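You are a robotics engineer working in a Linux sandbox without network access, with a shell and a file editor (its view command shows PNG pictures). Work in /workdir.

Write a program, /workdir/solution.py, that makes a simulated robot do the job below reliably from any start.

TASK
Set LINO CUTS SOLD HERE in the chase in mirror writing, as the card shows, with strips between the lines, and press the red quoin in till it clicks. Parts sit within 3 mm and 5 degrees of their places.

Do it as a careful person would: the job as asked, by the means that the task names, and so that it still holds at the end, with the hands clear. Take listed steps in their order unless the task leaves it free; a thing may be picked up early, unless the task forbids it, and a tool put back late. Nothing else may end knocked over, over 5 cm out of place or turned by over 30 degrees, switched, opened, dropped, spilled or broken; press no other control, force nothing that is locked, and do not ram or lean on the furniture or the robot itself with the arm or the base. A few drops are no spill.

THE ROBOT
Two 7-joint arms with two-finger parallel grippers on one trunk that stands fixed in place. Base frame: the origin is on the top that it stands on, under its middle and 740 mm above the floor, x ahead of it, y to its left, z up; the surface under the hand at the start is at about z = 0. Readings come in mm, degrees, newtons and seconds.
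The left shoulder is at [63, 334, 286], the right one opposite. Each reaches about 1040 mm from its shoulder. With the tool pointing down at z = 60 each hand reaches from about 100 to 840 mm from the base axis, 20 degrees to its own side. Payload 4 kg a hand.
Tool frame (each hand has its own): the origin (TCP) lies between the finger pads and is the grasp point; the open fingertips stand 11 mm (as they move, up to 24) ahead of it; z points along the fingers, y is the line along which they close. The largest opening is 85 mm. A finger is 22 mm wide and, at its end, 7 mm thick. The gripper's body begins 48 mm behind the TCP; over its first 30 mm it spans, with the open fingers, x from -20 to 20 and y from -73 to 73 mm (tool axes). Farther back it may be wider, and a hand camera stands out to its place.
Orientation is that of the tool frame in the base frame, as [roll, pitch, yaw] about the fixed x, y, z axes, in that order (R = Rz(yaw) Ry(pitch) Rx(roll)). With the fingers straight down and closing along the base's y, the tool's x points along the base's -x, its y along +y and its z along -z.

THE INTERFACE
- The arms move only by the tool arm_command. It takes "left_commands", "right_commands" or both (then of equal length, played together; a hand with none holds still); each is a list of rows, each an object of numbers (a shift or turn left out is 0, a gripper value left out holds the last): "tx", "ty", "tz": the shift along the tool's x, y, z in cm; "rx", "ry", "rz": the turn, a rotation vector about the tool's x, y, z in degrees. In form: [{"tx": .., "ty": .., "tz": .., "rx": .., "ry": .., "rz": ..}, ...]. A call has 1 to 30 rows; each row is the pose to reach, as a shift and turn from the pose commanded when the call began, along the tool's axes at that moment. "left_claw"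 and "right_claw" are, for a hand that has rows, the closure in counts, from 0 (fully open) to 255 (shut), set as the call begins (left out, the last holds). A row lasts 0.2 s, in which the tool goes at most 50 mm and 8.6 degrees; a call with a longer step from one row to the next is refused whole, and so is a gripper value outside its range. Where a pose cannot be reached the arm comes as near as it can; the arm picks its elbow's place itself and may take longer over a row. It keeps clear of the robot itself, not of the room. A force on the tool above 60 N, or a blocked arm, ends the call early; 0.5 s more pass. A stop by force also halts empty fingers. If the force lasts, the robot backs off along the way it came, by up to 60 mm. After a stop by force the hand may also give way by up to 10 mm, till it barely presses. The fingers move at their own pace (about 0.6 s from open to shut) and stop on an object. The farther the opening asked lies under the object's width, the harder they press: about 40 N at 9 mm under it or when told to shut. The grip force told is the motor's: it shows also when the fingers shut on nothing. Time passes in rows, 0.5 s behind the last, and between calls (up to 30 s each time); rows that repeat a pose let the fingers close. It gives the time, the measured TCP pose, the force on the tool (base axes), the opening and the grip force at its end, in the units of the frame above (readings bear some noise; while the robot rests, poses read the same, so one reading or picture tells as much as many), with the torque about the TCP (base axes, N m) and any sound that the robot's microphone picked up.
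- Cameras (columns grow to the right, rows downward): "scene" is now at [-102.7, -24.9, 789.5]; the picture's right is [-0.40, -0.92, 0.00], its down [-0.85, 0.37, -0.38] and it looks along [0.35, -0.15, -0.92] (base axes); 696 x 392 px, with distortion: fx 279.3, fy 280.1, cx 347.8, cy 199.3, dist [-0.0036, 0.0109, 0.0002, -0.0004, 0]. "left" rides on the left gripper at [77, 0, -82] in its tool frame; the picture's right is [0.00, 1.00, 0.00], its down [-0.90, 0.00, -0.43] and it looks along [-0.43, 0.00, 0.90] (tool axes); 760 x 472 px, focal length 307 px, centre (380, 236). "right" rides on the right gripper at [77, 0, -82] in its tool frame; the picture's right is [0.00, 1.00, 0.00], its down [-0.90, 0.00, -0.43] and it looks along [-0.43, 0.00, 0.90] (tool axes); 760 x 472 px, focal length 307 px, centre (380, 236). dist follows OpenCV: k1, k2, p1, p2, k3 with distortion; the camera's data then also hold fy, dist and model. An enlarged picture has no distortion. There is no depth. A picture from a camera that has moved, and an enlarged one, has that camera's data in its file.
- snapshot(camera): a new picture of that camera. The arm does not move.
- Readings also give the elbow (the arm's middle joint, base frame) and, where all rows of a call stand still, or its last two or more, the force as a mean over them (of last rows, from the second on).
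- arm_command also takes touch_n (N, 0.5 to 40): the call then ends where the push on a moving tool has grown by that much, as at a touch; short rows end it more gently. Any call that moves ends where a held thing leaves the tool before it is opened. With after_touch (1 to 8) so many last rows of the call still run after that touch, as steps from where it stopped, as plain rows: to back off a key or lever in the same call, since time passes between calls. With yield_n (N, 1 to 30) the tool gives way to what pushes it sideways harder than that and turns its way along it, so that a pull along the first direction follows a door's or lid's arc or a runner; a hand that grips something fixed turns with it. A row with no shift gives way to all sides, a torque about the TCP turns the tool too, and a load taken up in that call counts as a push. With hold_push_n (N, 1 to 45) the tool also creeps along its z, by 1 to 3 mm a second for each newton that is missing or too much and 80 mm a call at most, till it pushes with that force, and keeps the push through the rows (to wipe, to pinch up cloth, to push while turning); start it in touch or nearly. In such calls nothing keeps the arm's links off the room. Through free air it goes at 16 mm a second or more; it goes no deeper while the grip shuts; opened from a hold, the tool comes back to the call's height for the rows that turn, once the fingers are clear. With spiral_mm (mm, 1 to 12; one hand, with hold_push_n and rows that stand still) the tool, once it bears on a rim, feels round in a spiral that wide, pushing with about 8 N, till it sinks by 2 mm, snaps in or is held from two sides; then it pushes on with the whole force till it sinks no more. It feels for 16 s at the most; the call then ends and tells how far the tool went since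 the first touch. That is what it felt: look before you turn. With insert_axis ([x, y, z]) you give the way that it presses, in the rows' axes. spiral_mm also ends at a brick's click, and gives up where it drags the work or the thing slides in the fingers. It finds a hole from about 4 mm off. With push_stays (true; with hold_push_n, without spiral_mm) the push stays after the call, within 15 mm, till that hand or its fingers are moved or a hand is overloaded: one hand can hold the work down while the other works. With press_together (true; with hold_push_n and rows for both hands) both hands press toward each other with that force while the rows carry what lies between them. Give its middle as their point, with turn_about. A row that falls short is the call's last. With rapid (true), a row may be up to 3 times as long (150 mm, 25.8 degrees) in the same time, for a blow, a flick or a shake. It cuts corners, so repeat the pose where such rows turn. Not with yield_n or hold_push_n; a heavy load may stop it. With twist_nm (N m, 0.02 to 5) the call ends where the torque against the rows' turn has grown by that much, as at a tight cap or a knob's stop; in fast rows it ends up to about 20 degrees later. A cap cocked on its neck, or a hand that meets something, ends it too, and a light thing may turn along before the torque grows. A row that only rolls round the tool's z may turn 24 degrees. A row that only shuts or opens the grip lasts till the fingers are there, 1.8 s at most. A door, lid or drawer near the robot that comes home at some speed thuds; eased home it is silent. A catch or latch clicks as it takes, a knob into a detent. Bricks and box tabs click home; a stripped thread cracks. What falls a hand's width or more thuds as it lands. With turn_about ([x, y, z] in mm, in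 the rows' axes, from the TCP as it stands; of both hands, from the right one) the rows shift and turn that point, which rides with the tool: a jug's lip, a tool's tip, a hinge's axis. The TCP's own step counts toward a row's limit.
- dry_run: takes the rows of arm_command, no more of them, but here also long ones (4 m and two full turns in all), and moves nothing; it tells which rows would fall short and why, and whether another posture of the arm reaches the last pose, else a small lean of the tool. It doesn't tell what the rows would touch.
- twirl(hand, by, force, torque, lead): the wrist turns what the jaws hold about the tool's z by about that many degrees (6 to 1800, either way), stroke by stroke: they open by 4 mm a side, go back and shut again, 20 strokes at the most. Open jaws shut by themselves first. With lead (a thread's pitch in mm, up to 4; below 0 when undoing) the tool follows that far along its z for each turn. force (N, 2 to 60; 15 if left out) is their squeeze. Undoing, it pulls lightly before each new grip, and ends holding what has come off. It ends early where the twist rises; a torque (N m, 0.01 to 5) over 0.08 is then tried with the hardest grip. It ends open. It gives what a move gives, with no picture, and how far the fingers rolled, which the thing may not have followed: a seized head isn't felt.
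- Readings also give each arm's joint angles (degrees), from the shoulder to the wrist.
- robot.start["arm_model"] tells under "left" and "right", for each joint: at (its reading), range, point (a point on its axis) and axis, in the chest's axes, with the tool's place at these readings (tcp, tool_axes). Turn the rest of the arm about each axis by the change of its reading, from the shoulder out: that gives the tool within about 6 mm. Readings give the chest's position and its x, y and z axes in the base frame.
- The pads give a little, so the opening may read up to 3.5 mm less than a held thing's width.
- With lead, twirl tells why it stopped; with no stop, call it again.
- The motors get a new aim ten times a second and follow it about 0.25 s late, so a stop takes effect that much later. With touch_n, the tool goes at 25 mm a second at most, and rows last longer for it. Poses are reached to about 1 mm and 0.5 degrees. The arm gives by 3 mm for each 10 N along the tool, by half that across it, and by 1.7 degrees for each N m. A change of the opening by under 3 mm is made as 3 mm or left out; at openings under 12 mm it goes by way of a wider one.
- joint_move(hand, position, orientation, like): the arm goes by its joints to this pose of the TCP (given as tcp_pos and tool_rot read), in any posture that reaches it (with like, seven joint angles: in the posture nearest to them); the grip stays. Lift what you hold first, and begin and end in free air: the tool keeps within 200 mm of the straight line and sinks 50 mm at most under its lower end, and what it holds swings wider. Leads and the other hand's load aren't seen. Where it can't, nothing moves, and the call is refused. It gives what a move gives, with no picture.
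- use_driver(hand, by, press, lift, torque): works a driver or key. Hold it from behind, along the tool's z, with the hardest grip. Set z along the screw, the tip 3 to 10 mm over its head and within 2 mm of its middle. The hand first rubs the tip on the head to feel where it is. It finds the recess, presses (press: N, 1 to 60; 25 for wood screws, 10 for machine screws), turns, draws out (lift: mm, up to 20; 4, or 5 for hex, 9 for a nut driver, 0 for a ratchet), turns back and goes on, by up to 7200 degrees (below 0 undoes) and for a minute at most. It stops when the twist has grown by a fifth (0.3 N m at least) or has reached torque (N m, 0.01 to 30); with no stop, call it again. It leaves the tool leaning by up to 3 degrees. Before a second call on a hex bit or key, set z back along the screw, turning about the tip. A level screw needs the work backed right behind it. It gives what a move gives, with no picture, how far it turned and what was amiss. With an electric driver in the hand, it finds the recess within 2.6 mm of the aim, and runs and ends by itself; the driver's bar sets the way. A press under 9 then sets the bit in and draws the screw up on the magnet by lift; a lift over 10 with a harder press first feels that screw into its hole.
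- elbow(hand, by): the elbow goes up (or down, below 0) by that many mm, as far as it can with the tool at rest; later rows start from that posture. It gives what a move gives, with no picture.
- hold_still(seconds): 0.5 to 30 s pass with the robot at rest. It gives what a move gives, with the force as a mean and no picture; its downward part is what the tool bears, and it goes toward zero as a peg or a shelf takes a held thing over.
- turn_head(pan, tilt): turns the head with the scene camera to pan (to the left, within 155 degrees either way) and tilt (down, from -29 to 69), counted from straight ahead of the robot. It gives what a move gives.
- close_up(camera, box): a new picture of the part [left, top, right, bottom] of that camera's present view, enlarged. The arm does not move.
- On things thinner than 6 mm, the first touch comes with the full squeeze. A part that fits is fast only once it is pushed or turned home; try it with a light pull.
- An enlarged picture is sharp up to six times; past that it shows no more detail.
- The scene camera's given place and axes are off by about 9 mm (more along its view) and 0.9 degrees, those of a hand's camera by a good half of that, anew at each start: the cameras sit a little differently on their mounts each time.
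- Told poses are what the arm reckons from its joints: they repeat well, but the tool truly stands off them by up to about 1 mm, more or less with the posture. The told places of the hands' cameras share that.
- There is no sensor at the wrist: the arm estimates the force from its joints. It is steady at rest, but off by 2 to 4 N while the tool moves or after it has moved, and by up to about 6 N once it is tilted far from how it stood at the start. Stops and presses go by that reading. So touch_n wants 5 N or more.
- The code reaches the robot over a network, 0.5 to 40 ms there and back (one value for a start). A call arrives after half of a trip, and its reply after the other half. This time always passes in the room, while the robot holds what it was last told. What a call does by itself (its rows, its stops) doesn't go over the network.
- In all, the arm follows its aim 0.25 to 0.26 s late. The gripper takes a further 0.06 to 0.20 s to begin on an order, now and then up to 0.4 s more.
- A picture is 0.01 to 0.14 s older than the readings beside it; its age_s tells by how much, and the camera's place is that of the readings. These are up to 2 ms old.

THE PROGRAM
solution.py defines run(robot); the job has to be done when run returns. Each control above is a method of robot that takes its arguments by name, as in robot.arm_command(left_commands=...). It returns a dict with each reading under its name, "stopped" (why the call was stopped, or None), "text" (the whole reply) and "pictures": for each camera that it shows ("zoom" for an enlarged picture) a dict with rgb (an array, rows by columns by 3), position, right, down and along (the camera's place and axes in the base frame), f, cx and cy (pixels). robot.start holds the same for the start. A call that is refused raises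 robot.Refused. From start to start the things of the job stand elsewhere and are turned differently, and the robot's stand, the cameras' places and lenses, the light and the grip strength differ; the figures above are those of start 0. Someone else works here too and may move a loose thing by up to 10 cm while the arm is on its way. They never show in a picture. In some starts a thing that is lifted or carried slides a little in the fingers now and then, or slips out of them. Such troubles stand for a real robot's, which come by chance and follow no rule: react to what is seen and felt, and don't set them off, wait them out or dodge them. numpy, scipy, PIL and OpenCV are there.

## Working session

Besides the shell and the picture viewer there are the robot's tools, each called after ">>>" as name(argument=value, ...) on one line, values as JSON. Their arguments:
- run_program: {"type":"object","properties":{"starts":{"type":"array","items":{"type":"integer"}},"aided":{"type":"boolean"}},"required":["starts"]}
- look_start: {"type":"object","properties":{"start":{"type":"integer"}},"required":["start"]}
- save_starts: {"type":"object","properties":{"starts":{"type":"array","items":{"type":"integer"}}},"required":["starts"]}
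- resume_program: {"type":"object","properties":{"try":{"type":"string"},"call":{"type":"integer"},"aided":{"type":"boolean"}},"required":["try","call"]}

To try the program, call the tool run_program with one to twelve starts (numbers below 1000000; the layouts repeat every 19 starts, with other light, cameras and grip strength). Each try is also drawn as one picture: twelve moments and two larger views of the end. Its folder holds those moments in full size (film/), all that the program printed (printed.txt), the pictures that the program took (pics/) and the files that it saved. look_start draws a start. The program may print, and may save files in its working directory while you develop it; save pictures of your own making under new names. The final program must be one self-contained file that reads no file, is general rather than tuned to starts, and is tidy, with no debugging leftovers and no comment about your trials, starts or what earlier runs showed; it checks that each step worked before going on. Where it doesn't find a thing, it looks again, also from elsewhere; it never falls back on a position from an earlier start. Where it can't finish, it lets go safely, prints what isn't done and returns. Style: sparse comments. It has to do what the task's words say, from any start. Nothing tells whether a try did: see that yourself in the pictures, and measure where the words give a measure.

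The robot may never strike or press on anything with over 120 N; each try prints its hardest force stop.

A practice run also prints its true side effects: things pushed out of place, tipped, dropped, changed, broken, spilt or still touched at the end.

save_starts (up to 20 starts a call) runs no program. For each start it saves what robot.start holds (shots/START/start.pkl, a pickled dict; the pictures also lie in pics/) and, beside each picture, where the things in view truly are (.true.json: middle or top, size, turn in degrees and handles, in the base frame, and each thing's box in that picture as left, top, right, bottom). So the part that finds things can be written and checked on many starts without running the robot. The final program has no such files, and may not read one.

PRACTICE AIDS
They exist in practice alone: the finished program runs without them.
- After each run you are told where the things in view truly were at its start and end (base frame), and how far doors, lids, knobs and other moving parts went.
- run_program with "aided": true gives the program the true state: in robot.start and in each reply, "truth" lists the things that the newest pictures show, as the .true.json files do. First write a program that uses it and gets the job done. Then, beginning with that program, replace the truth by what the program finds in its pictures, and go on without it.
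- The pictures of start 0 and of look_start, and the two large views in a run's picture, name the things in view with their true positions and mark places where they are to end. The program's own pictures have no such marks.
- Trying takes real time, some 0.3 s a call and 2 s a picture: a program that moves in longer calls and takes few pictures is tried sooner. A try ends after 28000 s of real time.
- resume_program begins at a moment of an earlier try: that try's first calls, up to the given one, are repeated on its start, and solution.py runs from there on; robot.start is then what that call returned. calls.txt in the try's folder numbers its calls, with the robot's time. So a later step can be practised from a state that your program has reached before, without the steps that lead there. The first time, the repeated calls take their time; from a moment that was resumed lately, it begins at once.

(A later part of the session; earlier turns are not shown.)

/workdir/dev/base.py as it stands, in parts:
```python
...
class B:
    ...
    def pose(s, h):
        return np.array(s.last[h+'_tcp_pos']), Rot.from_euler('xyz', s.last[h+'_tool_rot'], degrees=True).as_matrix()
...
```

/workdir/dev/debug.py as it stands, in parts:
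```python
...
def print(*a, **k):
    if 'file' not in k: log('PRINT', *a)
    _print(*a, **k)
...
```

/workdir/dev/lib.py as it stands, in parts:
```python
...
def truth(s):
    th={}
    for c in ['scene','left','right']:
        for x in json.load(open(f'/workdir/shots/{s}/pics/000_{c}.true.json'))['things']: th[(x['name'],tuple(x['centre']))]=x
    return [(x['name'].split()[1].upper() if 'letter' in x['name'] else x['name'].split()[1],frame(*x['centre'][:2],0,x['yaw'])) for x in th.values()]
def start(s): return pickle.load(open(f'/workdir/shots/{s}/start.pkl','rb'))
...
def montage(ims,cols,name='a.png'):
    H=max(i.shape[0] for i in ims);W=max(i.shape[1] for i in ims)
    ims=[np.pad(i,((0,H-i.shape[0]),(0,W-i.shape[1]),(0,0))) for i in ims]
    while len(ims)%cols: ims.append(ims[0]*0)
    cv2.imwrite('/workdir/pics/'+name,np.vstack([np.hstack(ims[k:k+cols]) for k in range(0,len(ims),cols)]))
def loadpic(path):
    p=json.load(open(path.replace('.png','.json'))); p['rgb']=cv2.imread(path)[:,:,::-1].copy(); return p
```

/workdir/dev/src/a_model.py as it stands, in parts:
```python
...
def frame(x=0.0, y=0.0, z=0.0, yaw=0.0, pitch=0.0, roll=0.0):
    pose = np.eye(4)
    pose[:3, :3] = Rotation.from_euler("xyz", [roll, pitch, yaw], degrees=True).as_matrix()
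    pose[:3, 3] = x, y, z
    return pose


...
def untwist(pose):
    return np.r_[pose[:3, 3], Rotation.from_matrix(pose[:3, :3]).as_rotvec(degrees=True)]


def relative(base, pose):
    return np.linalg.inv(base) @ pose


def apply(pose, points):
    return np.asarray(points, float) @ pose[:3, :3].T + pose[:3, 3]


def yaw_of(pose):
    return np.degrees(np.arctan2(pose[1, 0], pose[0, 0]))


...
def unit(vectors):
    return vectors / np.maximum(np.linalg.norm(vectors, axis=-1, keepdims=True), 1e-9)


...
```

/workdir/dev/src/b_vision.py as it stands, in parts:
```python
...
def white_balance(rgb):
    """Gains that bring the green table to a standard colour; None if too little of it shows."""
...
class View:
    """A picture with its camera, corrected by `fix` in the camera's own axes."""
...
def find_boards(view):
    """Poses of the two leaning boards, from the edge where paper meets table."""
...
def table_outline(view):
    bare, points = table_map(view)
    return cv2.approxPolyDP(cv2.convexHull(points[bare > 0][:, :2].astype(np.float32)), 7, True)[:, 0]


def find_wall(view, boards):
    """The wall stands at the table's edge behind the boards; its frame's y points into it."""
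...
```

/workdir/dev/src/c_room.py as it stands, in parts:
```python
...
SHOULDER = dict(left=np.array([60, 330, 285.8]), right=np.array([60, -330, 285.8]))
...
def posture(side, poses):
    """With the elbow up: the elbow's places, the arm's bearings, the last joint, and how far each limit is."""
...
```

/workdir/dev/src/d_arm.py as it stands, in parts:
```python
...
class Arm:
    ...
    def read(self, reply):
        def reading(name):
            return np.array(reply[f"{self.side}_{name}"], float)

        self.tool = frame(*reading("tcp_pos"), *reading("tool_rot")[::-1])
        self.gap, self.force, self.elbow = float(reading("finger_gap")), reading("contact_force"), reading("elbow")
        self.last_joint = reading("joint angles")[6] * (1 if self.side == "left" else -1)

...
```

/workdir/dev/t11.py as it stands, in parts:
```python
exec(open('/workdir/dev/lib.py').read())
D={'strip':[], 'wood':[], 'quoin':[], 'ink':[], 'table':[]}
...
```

>>> run_program(starts=[0,1,2,5])

```text
start 0: the program crashed; ended at 26 s after 10 calls; force stops 0; side effects: none; picture: runs/011_start0/film.png
truly, at the start (base frame, mm): type chase middle [247.0, -77.0, 9.0], turned -95.0 degrees; letter l block middle [176.0, -346.0, 12.0], turned -63.0 degrees; letter i block middle [137.0, -196.0, 12.0], turned 11.0 degrees; letter n block middle [124.0, 182.0, 12.0], turned -32.0 degrees; letter o block middle [290.0, -315.0, 12.0], turned -100.0 degrees; spacing strip middle [322.0, 67.0, 6.0], turned 34.0 degrees; letter c block middle [187.0, 132.0, 12.0], turned -141.0 degrees; letter u block middle [247.0, 195.0, 12.0], turned 163.0 degrees; letter t block middle [353.0, -313.0, 12.0], turned -9.0 degrees; letter s block middle [300.0, 253.0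, 12.0], turned -160.0 degrees; spacing strip middle [381.0, 151.0, 6.0], turned -170.0 degrees; letter s block middle [178.0, 75.0, 12.0], turned -136.0 degrees; letter o block middle [488.0, -319.0, 12.0], turned 8.0 degrees; letter l block middle [243.0, -437.0, 12.0], turned 101.0 degrees; letter d block middle [314.0, -370.0, 12.0], turned -176.0 degrees; spacing strip middle [391.0, -228.0, 6.0], turned -62.0 degrees
truly, at the end (base frame, mm): type chase middle [247.0, -77.0, 9.0], turned -95.0 degrees; letter l block middle [176.0, -346.0, 12.0], turned -63.0 degrees; letter i block middle [137.0, -196.0, 12.0], turned 11.0 degrees; letter n block middle [124.0, 182.0, 12.0], turned -32.0 degrees; letter o block middle [290.0, -315.0, 12.0], turned -100.0 degrees; spacing strip middle [322.0, 67.0, 6.0], turned 34.0 degrees; letter c block middle [187.0, 132.0, 12.0], turned -141.0 degrees; letter u block middle [247.0, 195.0, 12.0], turned 163.0 degrees; letter t block middle [353.0, -313.0, 12.0], turned -9.0 degrees; letter s block middle [300.0, 253.0, 12.0], turned -160.0 degrees; spacing strip middle [381.0, 151.0, 6.0], turned -170.0 degrees; letter s block middle [178.0, 75.0, 12.0], turned -136.0 degrees; letter o block middle [488.0, -319.0, 12.0], turned 8.0 degrees; letter l block middle [243.0, -437.0, 12.0], turned 101.0 degrees; letter d block middle [314.0, -370.0, 12.0], turned -176.0 degrees; spacing strip middle [391.0, -228.0, 6.0], turned -62.0 degrees
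Traceback (most recent call last):
  File "solution.py", line 1401, in run
    try: _run(_Robot(robot))
         ~~~~^^^^^^^^^^^^^^^
  File "solution.py", line 1335, in run
    job.work()
    ~~~~~~~~^^
  File "solution.py", line 1321, in work
    self.get_bearings()
    ~~~~~~~~~~~~~~~~~^^
  File "solution.py", line 1364, in g
    r = f(*a, **k)
  File "solution.py", line 987, in get_bearings
    self.calibrate_hand(arm)
    ~~~~~~~~~~~~~~~~~~~^^^^^
  File "solution.py", line 1364, in g
    r = f(*a, **k)
  File "solution.py", line 1016, in calibrate_hand
    view = arm.camera.look()
  File "solution.py", line 674, in look
    self.wide = self.view(reply, self.name)
                ~~~~~~~~~^^^^^^^^^^^^^^^^^^
  File "solution.py", line 662, in view
    self.arm.read(reply)
    ~~~~~~~~~~~~~^^^^^^^
  File "solution.py", line 700, in read
    self.tool = frame(*reading("tcp_pos"), *reading("tool_rot")[::-1])
                       ~~~~~~~^^^^^^^^^^^
  File "solution.py", line 698, in reading
    return np.array(reply[f"{self.side}_{name}"], float)
                    ~~~~~^^^^^^^^^^^^^^^^^^^^^^^
KeyError: 'left_tcp_pos'

start 1: the program crashed; ended at 32 s after 12 calls; force stops 0; side effects: none; picture: runs/011_start1/film.png
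truly, at the start (base frame, mm): type chase middle [323.0, 96.0, 9.0], turned 91.0 degrees; letter l block middle [227.0, 324.0, 12.0], turned 35.0 degrees; letter i block middle [433.0, -51.0, 12.0], turned -5.0 degrees; letter n block middle [425.0, 336.0, 12.0], turned 13.0 degrees; letter o block middle [212.0, -244.0, 12.0], turned 71.0 degrees; spacing strip middle [347.0, 273.0, 6.0], turned -112.0 degrees; letter c block middle [65.0, 203.0, 12.0], turned 103.0 degrees; letter u block middle [425.0, 419.0, 12.0], turned 140.0 degrees; letter t block middle [160.0, 127.0, 12.0], turned -85.0 degrees; letter s block middle [148.0, 226.0, 12.0], turned 73.0 degrees; spacing strip middle [355.0, 432.0, 6.0], turned -75.0 degrees; letter s block middle [197.0, -3.0, 12.0], turned -165.0 degrees; letter o block middle [145.0, -20.0, 12.0], turned -158.0 degrees; letter l block middle [458.0, -120.0, 12.0], turned -24.0 degrees; letter d block middle [435.0, -210.0, 12.0], turned -37.0 degrees; spacing strip middle [335.0, -63.0, 6.0], turned -100.0 degrees
truly, at the end (base frame, mm): type chase middle [323.0, 96.0, 9.0], turned 91.0 degrees; letter l block middle [227.0, 324.0, 12.0], turned 35.0 degrees; letter i block middle [433.0, -51.0, 12.0], turned -5.0 degrees; letter n block middle [425.0, 336.0, 12.0], turned 13.0 degrees; letter o block middle [212.0, -244.0, 12.0], turned 71.0 degrees; spacing strip middle [347.0, 273.0, 6.0], turned -112.0 degrees; letter c block middle [65.0, 203.0, 12.0], turned 103.0 degrees; letter u block middle [425.0, 419.0, 12.0], turned 140.0 degrees; letter t block middle [160.0, 127.0, 12.0], turned -85.0 degrees; letter s block middle [148.0, 226.0, 12.0], turned 73.0 degrees; spacing strip middle [355.0, 432.0, 6.0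], turned -75.0 degrees; letter s block middle [197.0, -3.0, 12.0], turned -165.0 degrees; letter o block middle [145.0, -20.0, 12.0], turned -158.0 degrees; letter l block middle [458.0, -120.0, 12.0], turned -24.0 degrees; letter d block middle [435.0, -210.0, 12.0], turned -37.0 degrees; spacing strip middle [335.0, -63.0, 6.0], turned -100.0 degrees
Traceback (most recent call last):
  File "solution.py", line 1401, in run
    try: _run(_Robot(robot))
         ~~~~^^^^^^^^^^^^^^^
  File "solution.py", line 1335, in run
    job.work()
    ~~~~~~~~^^
  File "solution.py", line 1321, in work
    self.get_bearings()
    ~~~~~~~~~~~~~~~~~^^
  File "solution.py", line 1364, in g
    r = f(*a, **k)
  File "solution.py", line 987, in get_bearings
    self.calibrate_hand(arm)
    ~~~~~~~~~~~~~~~~~~~^^^^^
  File "solution.py", line 1364, in g
    r = f(*a, **k)
  File "solution.py", line 1016, in calibrate_hand
    view = arm.camera.look()
  File "solution.py", line 674, in look
    self.wide = self.view(reply, self.name)
                ~~~~~~~~~^^^^^^^^^^^^^^^^^^
  File "solution.py", line 662, in view
    self.arm.read(reply)
    ~~~~~~~~~~~~~^^^^^^^
  File "solution.py", line 700, in read
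    self.tool = frame(*reading("tcp_pos"), *reading("tool_rot")[::-1])
                       ~~~~~~~^^^^^^^^^^^
  File "solution.py", line 698, in reading
    return np.array(reply[f"{self.side}_{name}"], float)
                    ~~~~~^^^^^^^^^^^^^^^^^^^^^^^
KeyError: 'left_tcp_pos'

start 2: the program ran to its end; ended at 11 s after 8 calls; force stops 0; side effects: pressed on type bench shelf with the arm or base; picture: runs/011_start2/film.png
truly, at the start (base frame, mm): type chase middle [507.0, 3.0, 9.0], turned -1.0 degrees; letter l block middle [632.0, 167.0, 12.0], turned 145.0 degrees; letter i block middle [713.0, -114.0, 12.0], turned -79.0 degrees; letter n block middle [344.0, -52.0, 12.0], turned -114.0 degrees; letter o block middle [734.0, -189.0, 12.0], turned 120.0 degrees; spacing strip middle [367.0, 68.0, 6.0], turned 11.0 degrees; letter c block middle [371.0, 144.0, 12.0], turned 125.0 degrees; letter u block middle [366.0, 9.0, 12.0], turned 147.0 degrees; letter t block middle [662.0, -155.0, 12.0], turned -171.0 degrees; letter s block middle [270.0, -6.0, 12.0], turned 120.0 degrees; spacing strip middle [156.0, 107.0, 6.0], turned 136.0 degrees; letter s block middle [238.0, -74.0, 12.0], turned -12.0 degrees; letter o block middle [892.0, 84.0, 12.0], turned 157.0 degrees; letter l block middle [788.0, 1.0, 12.0], turned 15.0 degrees; letter d block middle [644.0, 24.0, 12.0], turned 34.0 degrees; spacing strip middle [647.0, 91.0, 6.0], turned 19.0 degrees
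truly, at the end (base frame, mm): type chase middle [507.0, 3.0, 9.0], turned -1.0 degrees; letter l block middle [632.0, 167.0, 12.0], turned 145.0 degrees; letter i block middle [713.0, -114.0, 12.0], turned -79.0 degrees; letter n block middle [344.0, -52.0, 12.0], turned -114.0 degrees; letter o block middle [734.0, -189.0, 12.0], turned 120.0 degrees; spacing strip middle [367.0, 68.0, 6.0], turned 11.0 degrees; letter c block middle [371.0, 144.0, 12.0], turned 125.0 degrees; letter u block middle [366.0, 9.0, 12.0], turned 147.0 degrees; letter t block middle [662.0, -155.0, 12.0], turned -171.0 degrees; letter s block middle [270.0, -6.0, 12.0], turned 120.0 degrees; spacing strip middle [156.0, 107.0, 6.0], turned 136.0 degrees; letter s block middle [238.0, -74.0, 12.0], turned -12.0 degrees; letter o block middle [892.0, 84.0, 12.0], turned 157.0 degrees; letter l block middle [788.0, 1.0, 12.0], turned 15.0 degrees; letter d block middle [644.0, 24.0, 12.0], turned 34.0 degrees; spacing strip middle [647.0, 91.0, 6.0], turned 19.0 degrees
Not done: the left arm cannot get out of the way.
calls 8, 9 s

start 5: the program crashed; ended at 27 s after 11 calls; force stops 0; side effects: none; picture: runs/011_start5/film.png
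truly, at the start (base frame, mm): type chase middle [326.0, -312.0, 9.0], turned -94.0 degrees; letter l block middle [245.0, -458.0, 12.0], turned 52.0 degrees; letter n block middle [257.0, -3.0, 12.0], turned 76.0 degrees; letter o block middle [448.0, -457.0, 12.0], turned -44.0 degrees; spacing strip middle [411.0, -139.0, 6.0], turned 52.0 degrees; letter c block middle [115.0, -32.0, 12.0], turned -60.0 degrees; letter u block middle [251.0, -176.0, 12.0], turned 84.0 degrees; letter s block middle [241.0, 69.0, 12.0], turned -89.0 degrees; spacing strip middle [399.0, 43.0, 6.0], turned 132.0 degrees; letter s block middle [347.0, -40.0, 12.0], turned 68.0 degrees; letter o block middle [439.0, -513.0, 12.0], turned 58.0 degrees; letter l block middle [466.0, -587.0, 12.0], turned 79.0 degrees; spacing strip middle [379.0, -451.0, 6.0], turned -85.0 degrees; letter h block middle [315.0, -427.0, 12.0], turned 3.0 degrees; letter e block middle [356.0, -680.0, 12.0], turned 130.0 degrees; letter r block middle [458.0, -48.0, 12.0], turned -166.0 degrees
truly, at the end (base frame, mm): type chase middle [326.0, -312.0, 9.0], turned -94.0 degrees; letter l block middle [245.0, -458.0, 12.0], turned 52.0 degrees; letter i block middle [134.0, -568.0, 12.0], turned 57.0 degrees; letter n block middle [257.0, -3.0, 12.0], turned 76.0 degrees; letter o block middle [448.0, -457.0, 12.0], turned -44.0 degrees; spacing strip middle [411.0, -139.0, 6.0], turned 52.0 degrees; letter c block middle [115.0, -32.0, 12.0], turned -60.0 degrees; letter u block middle [251.0, -176.0, 12.0], turned 84.0 degrees; letter t block middle [226.0, -700.0, 12.0], turned -144.0 degrees; letter s block middle [241.0, 69.0, 12.0], turned -89.0 degrees; spacing strip middle [399.0, 43.0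, 6.0], turned 132.0 degrees; letter s block middle [347.0, -40.0, 12.0], turned 68.0 degrees; letter o block middle [439.0, -513.0, 12.0], turned 58.0 degrees; letter l block middle [466.0, -587.0, 12.0], turned 79.0 degrees; letter d block middle [162.0, -422.0, 12.0], turned 42.0 degrees; spacing strip middle [379.0, -451.0, 6.0], turned -85.0 degrees
Traceback (most recent call last):
  File "solution.py", line 1401, in run
    try: _run(_Robot(robot))
         ~~~~^^^^^^^^^^^^^^^
  File "solution.py", line 1335, in run
    job.work()
    ~~~~~~~~^^
  File "solution.py", line 1321, in work
    self.get_bearings()
    ~~~~~~~~~~~~~~~~~^^
  File "solution.py", line 1364, in g
    r = f(*a, **k)
  File "solution.py", line 987, in get_bearings
    self.calibrate_hand(arm)
    ~~~~~~~~~~~~~~~~~~~^^^^^
  File "solution.py", line 1364, in g
    r = f(*a, **k)
  File "solution.py", line 1016, in calibrate_hand
    view = arm.camera.look()
  File "solution.py", line 674, in look
    self.wide = self.view(reply, self.name)
                ~~~~~~~~~^^^^^^^^^^^^^^^^^^
  File "solution.py", line 662, in view
    self.arm.read(reply)
    ~~~~~~~~~~~~~^^^^^^^
  File "solution.py", line 700, in read
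    self.tool = frame(*reading("tcp_pos"), *reading("tool_rot")[::-1])
                       ~~~~~~~^^^^^^^^^^^
  File "solution.py", line 698, in reading
    return np.array(reply[f"{self.side}_{name}"], float)
                    ~~~~~^^^^^^^^^^^^^^^^^^^^^^^
KeyError: 'left_tcp_pos'
```

```bash
cd /workdir; sed -i '/^        self.arm.read(reply)$/d' dev/src/d_arm.py; cat runs/011_start2/log.txt | cut -c1-330
```

```text
[0 0s] get_bearings 
[3 5s]     elbow [ 15  15 -13  91   3  74 152] [431.2, 159.1, 296.7] 
[4 6s]     l 7  [421.8, 177.8, 309.1] [-179.9, -0.1, -169.3] F [-1.0, 2.0, 0.5] gap 85.3 q [ 14  13 -11  92   2  76 144] {'stopped': 'stopped in row 4 (left hand): the arm was blocked (upper arm on something outside); the commanded pose is now the measured one', 'hardest press of base, trunk or arm so far': '89 N', 'stops so far
[5 7s]     l 6  [415.9, 186.0, 306.5] [179.2, -1.3, -156.8] F [0.7, 1.2, 0.3] gap 85.3 q [ 14  12  -9  93   2  76 133] {'stopped': 'stopped in row 4 (left hand): the arm was blocked (upper arm on something outside); the commanded pose is now the measured one', 'hardest press of base, trunk or arm so far': '89 N', 'stops so far':
[6 7s]     l 6  [413.9, 188.0, 304.9] [178.8, -1.5, -155.3] F [0.2, 1.7, 2.4] gap 85.3 q [ 14  12  -9  93   2  77 132] {'stopped': 'stopped in row 2 (left hand): the arm was blocked (upper arm on something outside); the commanded pose is now the measured one', 'hardest press of base, trunk or arm so far': '89 N', 'stops so far':
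[7 8s]     l 6  [407.8, 200.7, 300.8] [177.0, -2.4, -139.6] F [-1.3, 2.5, 0.6] gap 85.3 q [ 14  12  -7  94   1  78 118] {'stopped': 'stopped in row 4 (left hand): the arm was blocked (upper arm on something outside); the commanded pose is now the measured one', 'hardest press of base, trunk or arm so far': '89 N', 'stops so far'
[8 9s]     l 5  [404.6, 202.7, 300.9] [176.3, -2.8, -137.6] F [-1.4, 1.6, 1.0] gap 85.3 q [ 14  13  -6  94   0  78 117] {'stopped': 'stopped in row 2 (left hand): the arm was blocked (upper arm on something outside); the commanded pose is now the measured one', 'hardest press of base, trunk or arm so far': '89 N', 'stops so far'
[8 9s] PRINT Not done: the left arm cannot get out of the way.
```

View /workdir/runs/011_start2/film.png

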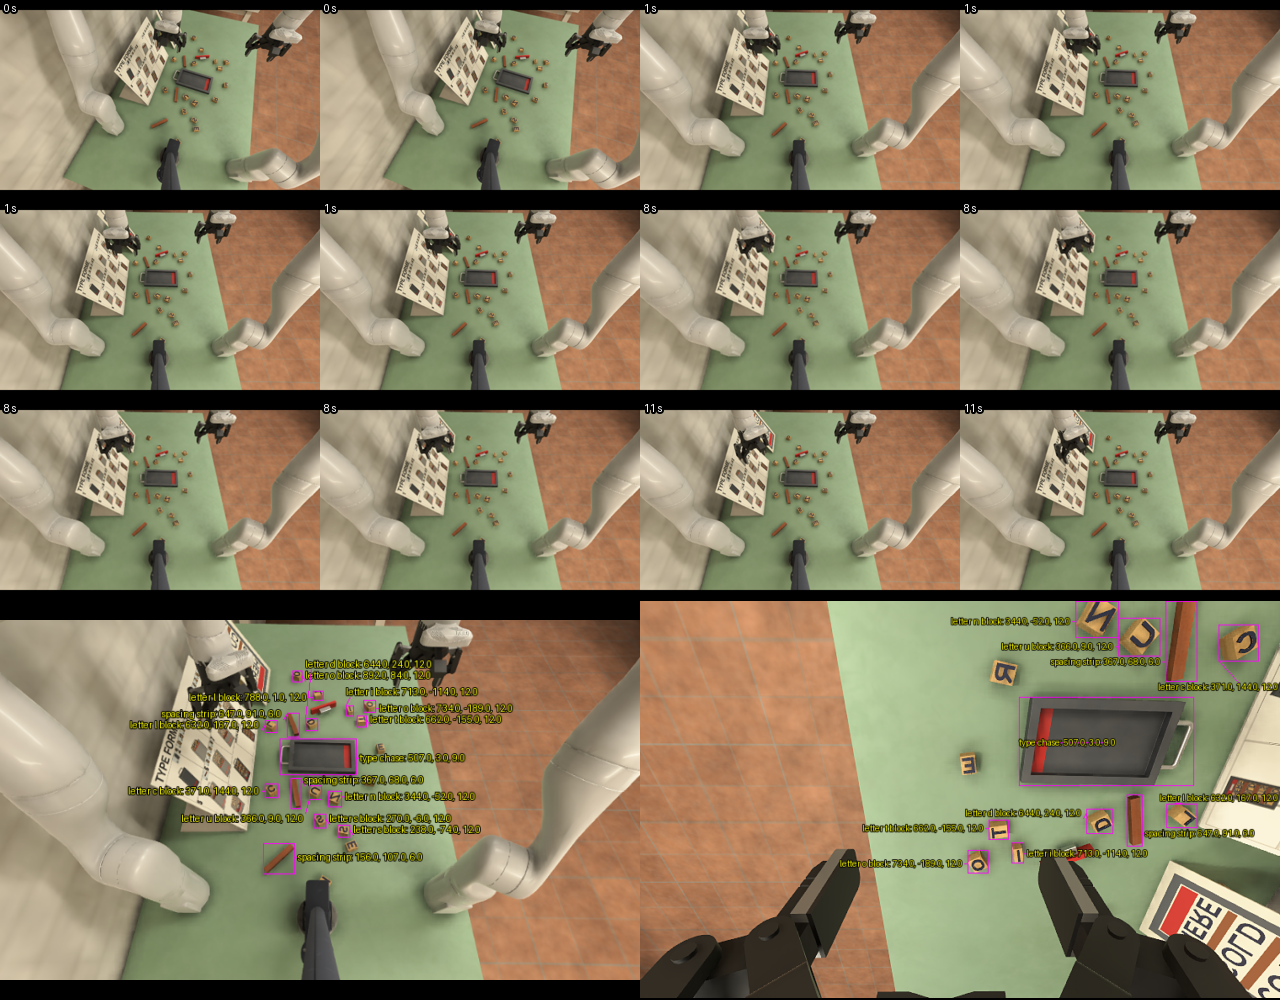

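```bash
cd /workdir; cat > solution.py <<'E'
def run(robot):
    for tilt in (60, 15, -20):
        for pan in (80, 0, -80):
            robot.turn_head(pan=pan, tilt=tilt)
            robot.snapshot(camera="scene")
E
```

```text
(no output)
```

>>> run_program(starts=[2,6])

```text
start 2: the program ran to its end; ended at 20 s after 18 calls; force stops 0; side effects: none; picture: runs/012_start2/film.png
truly, at the start (base frame, mm): type chase middle [507.0, 3.0, 9.0], turned -1.0 degrees; letter l block middle [632.0, 167.0, 12.0], turned 145.0 degrees; letter i block middle [713.0, -114.0, 12.0], turned -79.0 degrees; letter n block middle [344.0, -52.0, 12.0], turned -114.0 degrees; letter o block middle [734.0, -189.0, 12.0], turned 120.0 degrees; spacing strip middle [367.0, 68.0, 6.0], turned 11.0 degrees; letter c block middle [371.0, 144.0, 12.0], turned 125.0 degrees; letter u block middle [366.0, 9.0, 12.0], turned 147.0 degrees; letter t block middle [662.0, -155.0, 12.0], turned -171.0 degrees; letter s block middle [270.0, -6.0, 12.0], turned 120.0 degrees; spacing strip middle [156.0, 107.0, 6.0], turned 136.0 degrees; letter s block middle [238.0, -74.0, 12.0], turned -12.0 degrees; letter o block middle [892.0, 84.0, 12.0], turned 157.0 degrees; letter l block middle [788.0, 1.0, 12.0], turned 15.0 degrees; letter d block middle [644.0, 24.0, 12.0], turned 34.0 degrees; spacing strip middle [647.0, 91.0, 6.0], turned 19.0 degrees
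truly, at the end (base frame, mm): type chase middle [507.0, 3.0, 9.0], turned -1.0 degrees; letter l block middle [632.0, 167.0, 12.0], turned 145.0 degrees; letter i block middle [713.0, -114.0, 12.0], turned -79.0 degrees; letter n block middle [344.0, -52.0, 12.0], turned -114.0 degrees; letter o block middle [734.0, -189.0, 12.0], turned 120.0 degrees; spacing strip middle [367.0, 68.0, 6.0], turned 11.0 degrees; letter c block middle [371.0, 144.0, 12.0], turned 125.0 degrees; letter u block middle [366.0, 9.0, 12.0], turned 147.0 degrees; letter t block middle [662.0, -155.0, 12.0], turned -171.0 degrees; letter s block middle [270.0, -6.0, 12.0], turned 120.0 degrees; letter o block middle [892.0, 84.0, 12.0], turned 157.0 degrees; letter l block middle [788.0, 1.0, 12.0], turned 15.0 degrees; letter d block middle [644.0, 24.0, 12.0], turned 34.0 degrees; spacing strip middle [647.0, 91.0, 6.0], turned 19.0 degrees; letter e block middle [538.0, -211.0, 12.0], turned 98.0 degrees; letter r block middle [409.0, -166.0, 12.0], turned 169.0 degrees

start 6: the program ran to its end; ended at 20 s after 18 calls; force stops 0; side effects: none; picture: runs/012_start6/film.png
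truly, at the start (base frame, mm): type chase middle [326.0, 126.0, 9.0], turned -80.0 degrees; letter l block middle [199.0, -295.0, 12.0], turned 135.0 degrees; letter i block middle [146.0, -92.0, 12.0], turned -107.0 degrees; letter n block middle [381.0, 481.0, 12.0], turned 161.0 degrees; letter o block middle [297.0, -207.0, 12.0], turned 112.0 degrees; spacing strip middle [392.0, 270.0, 6.0], turned -150.0 degrees; letter c block middle [277.0, 374.0, 12.0], turned -151.0 degrees; letter u block middle [424.0, 365.0, 12.0], turned 12.0 degrees; letter t block middle [134.0, -15.0, 12.0], turned -172.0 degrees; letter s block middle [496.0, 450.0, 12.0], turned 18.0 degrees; spacing strip middle [373.0, 379.0, 6.0], turned -81.0 degrees; letter s block middle [197.0, 299.0, 12.0], turned -95.0 degrees; letter o block middle [372.0, -298.0, 12.0], turned 4.0 degrees; letter l block middle [429.0, -142.0, 12.0], turned -169.0 degrees; letter d block middle [269.0, -136.0, 12.0], turned -37.0 degrees; spacing strip middle [284.0, -44.0, 6.0], turned -17.0 degrees
truly, at the end (base frame, mm): type chase middle [326.0, 126.0, 9.0], turned -80.0 degrees; letter o block middle [297.0, -207.0, 12.0], turned 112.0 degrees; spacing strip middle [392.0, 270.0, 6.0], turned -150.0 degrees; letter u block middle [424.0, 365.0, 12.0], turned 12.0 degrees; letter s block middle [496.0, 450.0, 12.0], turned 18.0 degrees; spacing strip middle [373.0, 379.0, 6.0], turned -81.0 degrees; letter o block middle [372.0, -298.0, 12.0], turned 4.0 degrees; letter l block middle [429.0, -142.0, 12.0], turned -169.0 degrees; spacing strip middle [284.0, -44.0, 6.0], turned -17.0 degrees; letter h block middle [381.0, -8.0, 12.0], turned -52.0 degrees; letter e block middle [375.0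, -85.0, 12.0], turned -93.0 degrees; spring quoin middle [359.0, -208.0, 15.0], turned -110.0 degrees; leaflet middle [613.0, 186.0, 133.0], turned -84.0 degrees
```

```bash
cd /workdir; cat > dev/m.py <<'E'
exec(open('/workdir/dev/lib.py').read())
# usage: m.py cols scale files...
ims=[]
for f in sys.argv[3:]:
    im=cv2.imread(f); s=float(sys.argv[2]); im=cv2.resize(im,None,fx=s,fy=s,interpolation=cv2.INTER_AREA if s<1 else cv2.INTER_CUBIC)
    cv2.putText(im,f.split('/')[-3][-7:]+' '+f.split('/')[-1][:-4],(4,14),0,0.45,(0,255,255),1); ims.append(im)
montage(ims,int(sys.argv[1]))
E
python3 dev/m.py 3 0.8 $(ls runs/012_start2/pics/*_scene.png | tail -9) $(ls runs/012_start6/pics/*_scene.png | tail -6)
```

```text
(no output)
```

View /workdir/pics/a.png

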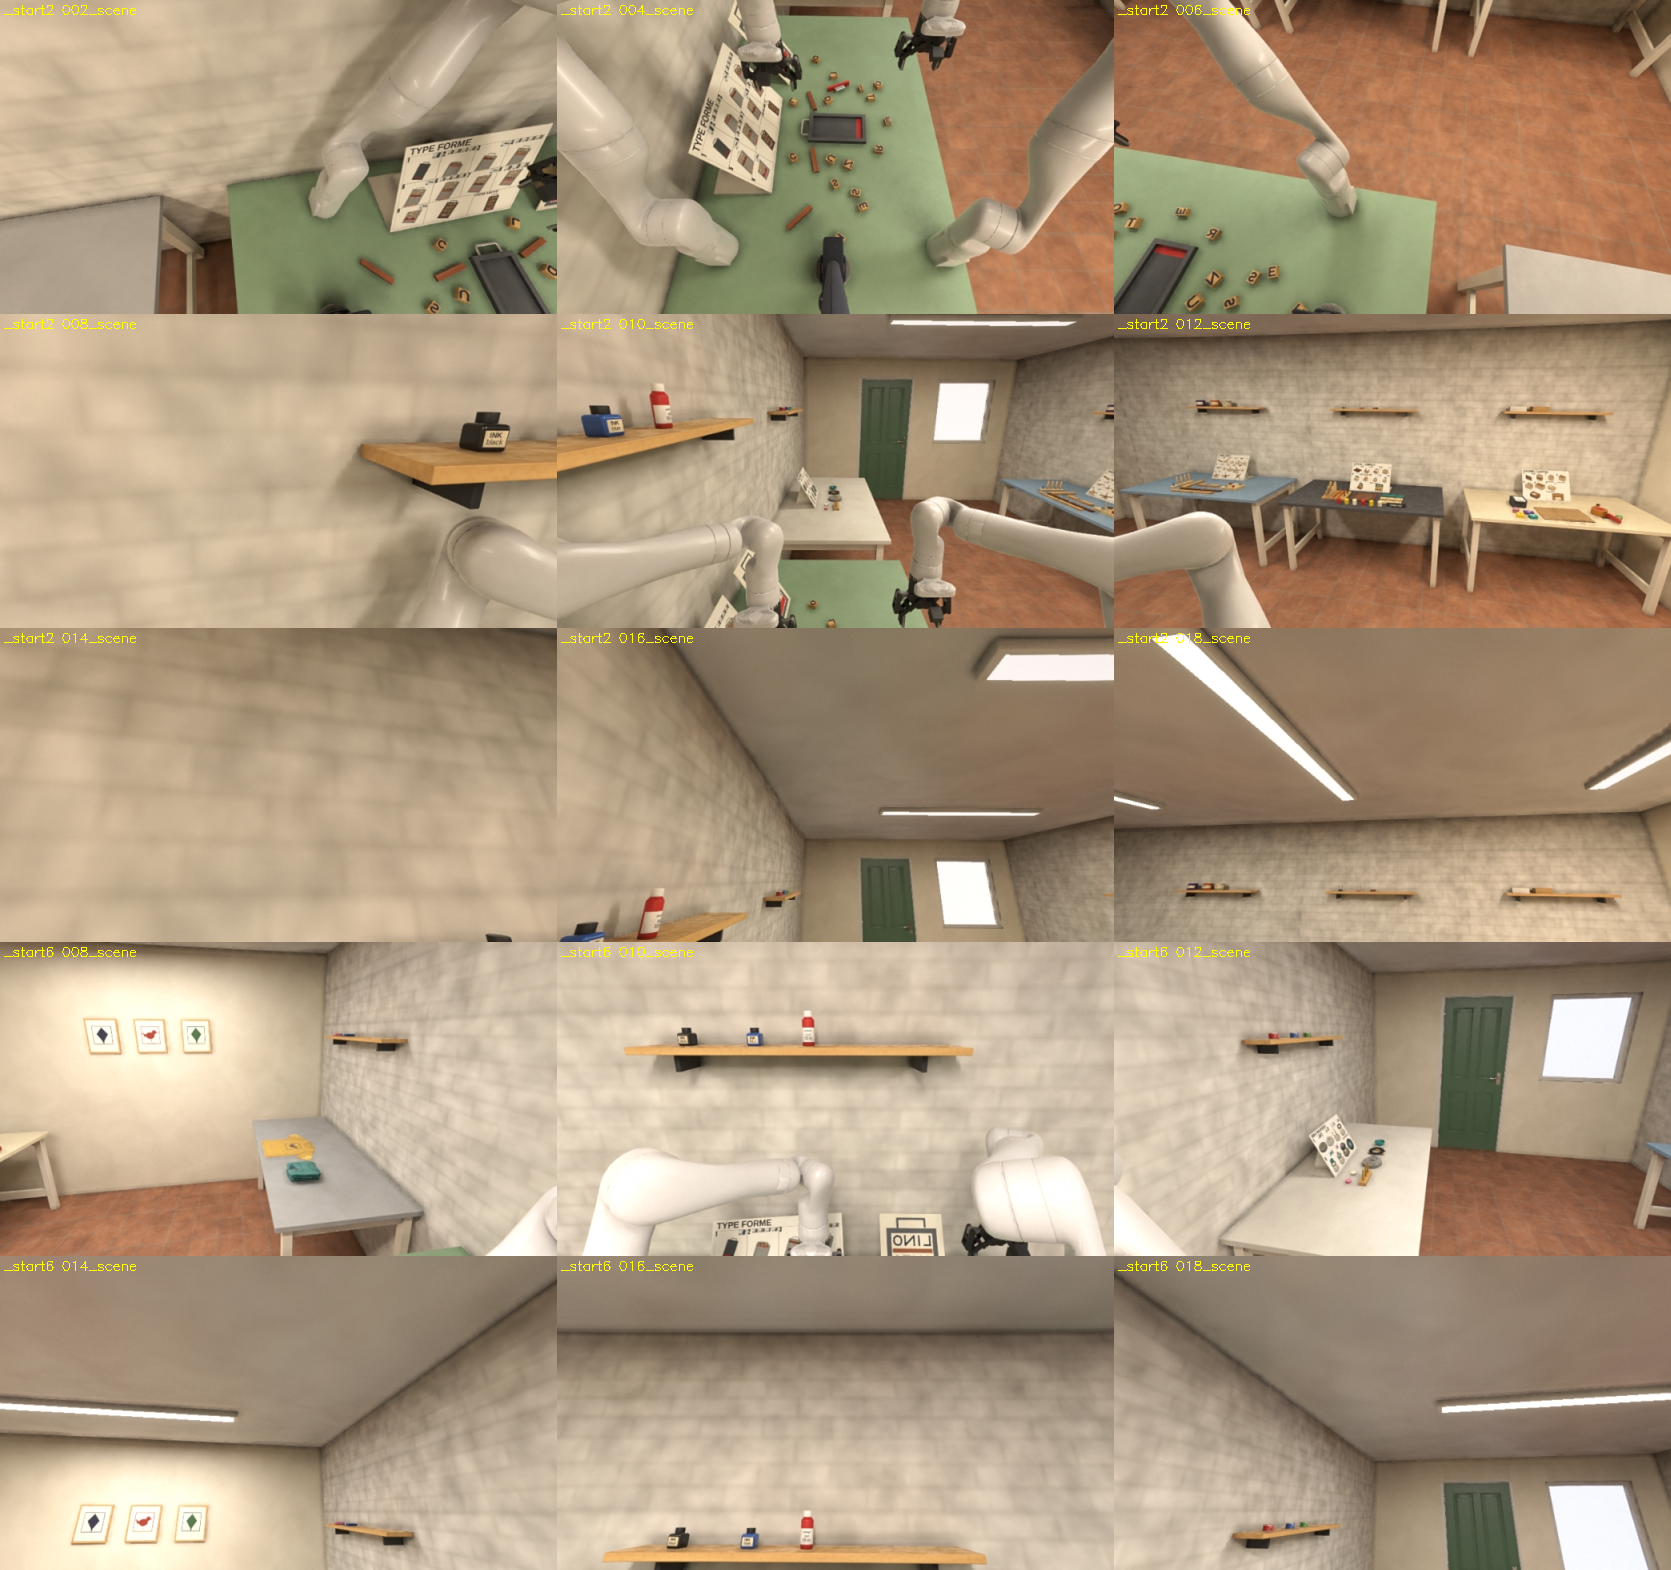

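```bash
cd /workdir; cat > dev/t12.py <<'E'
exec(open('/workdir/dev/lib.py').read())
def V(s,n):
    p=loadpic(f'runs/012_start{s}/pics/{n:03d}_scene.png'); return View(p,np.zeros(6),G[s])
G={s:white_balance(loadpic(f'runs/012_start{s}/pics/004_scene.png')['rgb']) for s in (2,6)}
W={}
for s in (2,6):
    v=V(s,4); B=find_boards(v); w=find_wall(v,B); sh=B['sheet']
    # origin at the table's left back corner
    o=table_outline(V(s,4)); o2=table_outline(V(s,2))
    loc=apply(np.linalg.inv(w),np.c_[np.vstack([o,o2]),np.zeros(len(o)+len(o2))]); print(s,untwist(w),loc[:,0].min(),loc[:,0].max(),untwist(relative(w,sh)), relative(w,frame(*SHOULDER['left']))[:3,3])
    W[s]=w@frame(x=loc[:,0].min())
def ray(s,n,u,v_):
    v=V(s,n); d=v.pose[:3,:3]@np.r_[(np.array([u,v_])-v.centre)/v.focal,1]; M=np.linalg.inv(W[s]); return apply(M,v.pose[:3,3]),M[:3,:3]@unit(d)
def tri(*rs):
    A=sum(np.eye(3)-np.outer(d,d) for o,d in rs); b=sum((np.eye(3)-np.outer(d,d))@o for o,d in rs); return np.linalg.solve(A,b)
def onwall(r): o,d=r; return o-d*o[1]/d[1]
k=1/0.8
print('back left top',onwall(ray(2,8,361*k,(445-314)*k)))
print('front left top',tri(ray(2,8,433*k,(467-314)*k),ray(6,10,(625-557)*k,(1048-942)*k)))
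print('front left bottom',tri(ray(2,8,433*k,(484-314)*k),ray(6,10,(625-557)*k,(1054-942)*k)))
print('bracket front bottom',tri(ray(2,8,472*k,(508-314)*k),ray(6,10,(678-557)*k,(1071-942)*k)))
print('bracket back bottom',onwall(ray(2,8,413*k,(487-314)*k)))
print('front right top',tri(ray(2,10,(752-557)*k,(419-314)*k),ray(6,10,(972-557)*k,(1048-942)*k)))
print('elbow at block', apply(np.linalg.inv(W[2]),posture('left',frame(421.8,177.8,309.1,-169.3,0,180)[None])[0][0]))
for s in range(19):
    d=start(s); p=d['pictures']['scene']; v=View(p,np.zeros(6),white_balance(p['rgb'])); B=find_boards(v); w=find_wall(v,B); M=np.linalg.inv(w)
    print(s,'yaw',round(yaw_of(w)),'shoulders',apply(M,SHOULDER['left'])[1].round(),apply(M,SHOULDER['right'])[1].round(),'elbows',apply(M,d['left_elbow'])[1:].round(),apply(M,d['right_elbow'])[1:].round(),'tcp',apply(M,d['left_tcp_pos'])[1:].round(), 'chase',apply(M,[x for k,x in truth(s) if k=='chase'][0][:3,3])[1].round())
E
python3 dev/t12.py
```

```text
2 [  4.   457.98   0.     0.     0.    -0.5 ] -257.65188370836773 1247.29081050321 [ 450.1  -238.06    0.      0.      0.      0.5 ] [  57.12 -127.48  285.8 ]
6 [765.  -0.   0.  -0.  -0. -90.] -855.0000000000003 649.9999999999997 [-168. -235.    0.    0.    0.    6.] [-330.  -705.   285.8]
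back left top [301.07   0.   813.83]
front left top [ 313.54 -130.45  819.32]
front left bottom [ 312.84 -134.66  803.62]
bracket front bottom [415.42 -90.28 752.63]
bracket back bottom [397.95  -0.   742.86]
front right top [1209.59 -129.96  822.67]
elbow at block [ 396.28 -160.94  697.27]
0 yaw -90 shoulders -730.0 -730.0 elbows [-595.  676.] [-560.  670.] tcp [-414.  346.] chase -543.0
1 yaw -89 shoulders -700.0 -705.0 elbows [-612.  697.] [-529.  652.] tcp [-348.  303.] chase -439.0
2 yaw 0 shoulders -125.0 -785.0 elbows [-114.  687.] [-891.  645.] tcp [-296.  297.] chase -452.0
3 yaw -90 shoulders -660.0 -660.0 elbows [-417.  595.] [-465.  658.] tcp [-177.  313.] chase -391.0
4 yaw -91 shoulders -717.0 -700.0 elbows [-473.  572.] [-546.  676.] tcp [-227.  312.] chase -483.0
5 yaw -91 shoulders -717.0 -711.0 elbows [-581.  665.] [-529.  659.] tcp [-399.  255.] chase -445.0
6 yaw -90 shoulders -705.0 -705.0 elbows [-521.  658.] [-565.  670.] tcp [-309.  239.] chase -439.0
7 yaw -91 shoulders -695.0 -690.0 elbows [-476.  642.] [-593.  694.] tcp [-242.  241.] chase -500.0
8 yaw -92 shoulders -708.0 -691.0 elbows [-567.  656.] [-526.  666.] tcp [-386.  237.] chase -456.0
9 yaw 0 shoulders -119.0 -779.0 elbows [-107.  690.] [-853.  651.] tcp [-281.  312.] chase -416.0
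10 yaw -90 shoulders -691.0 -685.0 elbows [-517.  668.] [-512.  626.] tcp [-300.  250.] chase -424.0
11 yaw -91 shoulders -716.0 -710.0 elbows [-477.  576.] [-622.  697.] tcp [-232.  306.] chase -456.0
12 yaw -2 shoulders -128.0 -788.0 elbows [-134.  684.] [-888.  651.] tcp [-322.  345.] chase -427.0
13 yaw -45 shoulders -344.0 -807.0 elbows [-272.  600.] [-650.  676.] tcp [-239.  325.] chase -445.0
14 yaw -90 shoulders -612.0 -618.0 elbows [-509.  694.] [-421.  642.] tcp [-249.  336.] chase -408.0
15 yaw -90 shoulders -720.0 -720.0 elbows [-481.  594.] [-635.  697.] tcp [-237.  280.] chase -440.0
16 yaw -89 shoulders -698.0 -704.0 elbows [-525.  668.] [-550.  632.] tcp [-310.  261.] chase -439.0
17 yaw -2 shoulders -139.0 -799.0 elbows [-106.  680.] [-896.  641.] tcp [-288.  252.] chase -441.0
18 yaw -44 shoulders -326.0 -796.0 elbows [-346.  667.] [-755.  700.] tcp [-377.  342.] chase -422.0
```

```bash
cd /workdir; cat > solution.py <<'E'
import numpy as np
def run(robot):
    s = robot.start
    robot.turn_head(pan=80, tilt=60); robot.snapshot(camera="scene")
    robot.turn_head(pan=60, tilt=10); robot.snapshot(camera="scene")
    robot.close_up(camera="scene", box=[230, 100, 462, 231])
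    print(s["left_joint angles"], s["left_elbow"])
    for pos, rot in (([450, 470, 400], [180, 0, 180]), ([450, 300, 100], [180, 0, 180])):
        try:
            r = robot.joint_move(hand="left", position=pos, orientation=rot)
            print(r["text"][:300])
            break
        except robot.Refused as e:
            print("refused", e)
E
```

```text
(no output)
```

>>> run_program(starts=[9,12,17])

```text
start 9: the program ran to its end; ended at 15 s after 6 calls; force stops 0; side effects: none; picture: runs/013_start9/film.png
truly, at the start (base frame, mm): type chase middle [496.0, 29.0, 9.0], turned 10.0 degrees; letter l block middle [569.0, -186.0, 12.0], turned 107.0 degrees; letter i block middle [715.0, 83.0, 12.0], turned -42.0 degrees; letter n block middle [326.0, -132.0, 12.0], turned -122.0 degrees; letter o block middle [917.0, 71.0, 12.0], turned -129.0 degrees; spacing strip middle [340.0, 65.0, 6.0], turned -7.0 degrees; letter c block middle [279.0, 228.0, 12.0], turned -105.0 degrees; letter u block middle [290.0, 134.0, 12.0], turned 136.0 degrees; letter t block middle [808.0, -107.0, 12.0], turned -39.0 degrees; letter s block middle [123.0, 48.0, 12.0], turned -132.0 degrees; spacing strip middle [162.0, 93.0, 6.0], turned 1.0 degrees; letter s block middle [298.0, -39.0, 12.0], turned 113.0 degrees; letter o block middle [660.0, 60.0, 12.0], turned -180.0 degrees; letter l block middle [640.0, -161.0, 12.0], turned 149.0 degrees; letter d block middle [728.0, -88.0, 12.0], turned 61.0 degrees; spacing strip middle [681.0, -11.0, 6.0], turned 34.0 degrees
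truly, at the end (base frame, mm): type chase middle [496.0, 29.0, 9.0], turned 10.0 degrees; letter l block middle [569.0, -186.0, 12.0], turned 107.0 degrees; letter i block middle [715.0, 83.0, 12.0], turned -42.0 degrees; letter n block middle [326.0, -132.0, 12.0], turned -122.0 degrees; letter o block middle [917.0, 71.0, 12.0], turned -129.0 degrees; spacing strip middle [340.0, 65.0, 6.0], turned -7.0 degrees; letter c block middle [279.0, 228.0, 12.0], turned -105.0 degrees; letter u block middle [290.0, 134.0, 12.0], turned 136.0 degrees; letter t block middle [808.0, -107.0, 12.0], turned -39.0 degrees; letter s block middle [298.0, -39.0, 12.0], turned 113.0 degrees; letter o block middle [660.0, 60.0, 12.0], turned -180.0 degrees; letter l block middle [640.0, -161.0, 12.0], turned 149.0 degrees; letter d block middle [728.0, -88.0, 12.0], turned 61.0 degrees; spacing strip middle [681.0, -11.0, 6.0], turned 34.0 degrees; letter e block middle [862.0, -14.0, 12.0], turned -158.0 degrees; letter e block middle [437.0, -205.0, 12.0], turned -40.0 degrees
[-2.1, 16.8, -34.9, 88.9, 9.7, 77.4, 146.2] [177.9, 340.8, 689.9]
clock: 14.8
left_tcp_pos: [487.8, 359.8, 354.9]
left_tool_rot: [-174.3, -0.8, 103.9]
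left_contact_force: [0.1, -1.7, -1.4]
left_torque: [0.18, 0.09, -0.06]
left_finger_gap: 85.2
left_gripper_force: 0.1
left_joint angles: [24.6, 23.6, 46.1, 74.1, -15.4, 94.7, -84.6]
left_elbow: [219.9, 264.9, 670.0]

start 12: the program ran to its end; ended at 16 s after 6 calls; force stops 0; side effects: none; picture: runs/013_start12/film.png
truly, at the start (base frame, mm): type chase middle [501.0, 19.0, 9.0], turned 0.0 degrees; letter l block middle [891.0, 101.0, 12.0], turned 2.0 degrees; letter i block middle [668.0, 120.0, 12.0], turned 86.0 degrees; letter n block middle [432.0, -225.0, 12.0], turned 87.0 degrees; letter o block middle [871.0, -107.0, 12.0], turned -73.0 degrees; spacing strip middle [349.0, 42.0, 6.0], turned -173.0 degrees; letter c block middle [182.0, -88.0, 12.0], turned -91.0 degrees; letter u block middle [245.0, 56.0, 12.0], turned 94.0 degrees; letter t block middle [730.0, -84.0, 12.0], turned 14.0 degrees; letter s block middle [455.0, -146.0, 12.0], turned -13.0 degrees; spacing strip middle [215.0, -25.0, 6.0], turned -33.0 degrees; letter s block middle [190.0, 56.0, 12.0], turned 135.0 degrees; letter o block middle [614.0, -127.0, 12.0], turned -174.0 degrees; letter l block middle [292.0, -16.0, 12.0], turned 164.0 degrees; letter d block middle [600.0, -43.0, 12.0], turned -100.0 degrees; spacing strip middle [664.0, 50.0, 6.0], turned 12.0 degrees
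truly, at the end (base frame, mm): type chase middle [501.0, 19.0, 9.0], turned 0.0 degrees; letter l block middle [891.0, 101.0, 12.0], turned 2.0 degrees; letter i block middle [668.0, 120.0, 12.0], turned 86.0 degrees; letter n block middle [432.0, -225.0, 12.0], turned 87.0 degrees; letter o block middle [871.0, -107.0, 12.0], turned -73.0 degrees; spacing strip middle [349.0, 42.0, 6.0], turned -173.0 degrees; letter t block middle [730.0, -84.0, 12.0], turned 14.0 degrees; letter s block middle [455.0, -146.0, 12.0], turned -13.0 degrees; letter o block middle [614.0, -127.0, 12.0], turned -174.0 degrees; letter l block middle [292.0, -16.0, 12.0], turned 164.0 degrees; letter d block middle [600.0, -43.0, 12.0], turned -100.0 degrees; spacing strip middle [664.0, 50.0, 6.0], turned 12.0 degrees; letter h block middle [363.0, 101.0, 12.0], turned -59.0 degrees; letter e block middle [615.0, 134.0, 12.0], turned 86.0 degrees; letter r block middle [547.0, -152.0, 12.0], turned 11.0 degrees; spring quoin middle [793.0, 65.0, 15.0], turned 22.0 degrees
[6.8, 19.3, -30.7, 78.9, 9.8, 84.3, 143.0] [195.9, 320.1, 683.9]
clock: 16.5
left_tcp_pos: [490.2, 390.5, 382.3]
left_tool_rot: [179.4, -3.6, 150.1]
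left_contact_force: [0.7, -1.5, -1.9]
left_torque: [0.1, 0.16, 0.04]
left_finger_gap: 85.2
left_gripper_force: 0.1
left_joint angles: [29.7, 24.5, 59.6, 71.7, -17.8, 96.5, -124.1]
left_elbow: [220.0, 249.2, 665.9]
ri

start 17: the program ran to its end; ended at 14 s after 6 calls; force stops 0; side effects: none; picture: runs/013_start17/film.png
truly, at the start (base frame, mm): type chase middle [500.0, 16.0, 9.0], turned 0.0 degrees; letter l block middle [734.0, 116.0, 12.0], turned 24.0 degrees; letter i block middle [816.0, -104.0, 12.0], turned 167.0 degrees; letter n block middle [237.0, 188.0, 12.0], turned -61.0 degrees; letter o block middle [628.0, -135.0, 12.0], turned -157.0 degrees; spacing strip middle [363.0, 97.0, 6.0], turned 10.0 degrees; letter c block middle [322.0, -243.0, 12.0], turned 109.0 degrees; letter u block middle [156.0, -78.0, 12.0], turned -80.0 degrees; letter t block middle [933.0, -63.0, 12.0], turned 95.0 degrees; letter s block middle [252.0, 111.0, 12.0], turned 151.0 degrees; spacing strip middle [246.0, -26.0, 6.0], turned -69.0 degrees; letter s block middle [507.0, -205.0, 12.0], turned 21.0 degrees; letter o block middle [681.0, -36.0, 12.0], turned -80.0 degrees; letter l block middle [344.0, -161.0, 12.0], turned 46.0 degrees; letter d block middle [747.0, -63.0, 12.0], turned -102.0 degrees; spacing strip middle [630.0, 58.0, 6.0], turned -31.0 degrees
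truly, at the end (base frame, mm): type chase middle [500.0, 16.0, 9.0], turned 0.0 degrees; letter l block middle [734.0, 116.0, 12.0], turned 24.0 degrees; letter i block middle [816.0, -104.0, 12.0], turned 167.0 degrees; letter o block middle [628.0, -135.0, 12.0], turned -157.0 degrees; spacing strip middle [363.0, 97.0, 6.0], turned 10.0 degrees; letter t block middle [933.0, -63.0, 12.0], turned 95.0 degrees; letter s block middle [507.0, -205.0, 12.0], turned 21.0 degrees; letter o block middle [681.0, -36.0, 12.0], turned -80.0 degrees; letter l block middle [344.0, -161.0, 12.0], turned 46.0 degrees; letter d block middle [747.0, -63.0, 12.0], turned -102.0 degrees; spacing strip middle [630.0, 58.0, 6.0], turned -31.0 degrees; letter h block middle [586.0, -202.0, 12.0], turned -135.0 degrees; letter e block middle [752.0, 27.0, 12.0], turned -91.0 degrees; letter r block middle [611.0, -12.0, 12.0], turned -119.0 degrees; letter e block middle [485.0, 174.0, 12.0], turned 76.0 degrees; spring quoin middle [766.0, 178.0, 15.0], turned 3.0 degrees
[-8.6, 21.0, -43.3, 97.7, 15.4, 67.5, 141.2] [203.8, 359.0, 680.1]
clock: 14.3
left_tcp_pos: [487.8, 359.0, 333.2]
left_tool_rot: [-173.1, 0.2, 98.9]
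left_contact_force: [1.7, -0.7, -0.3]
left_torque: [-0.13, 0.23, -0.13]
left_finger_gap: 85.2
left_gripper_force: 0.0
left_joint angles: [22.4, 24.3, 42.8, 76.4, -15.3, 92.3, -79.8]
left_elbow: [225.8, 269.0, 667.1]
r
```

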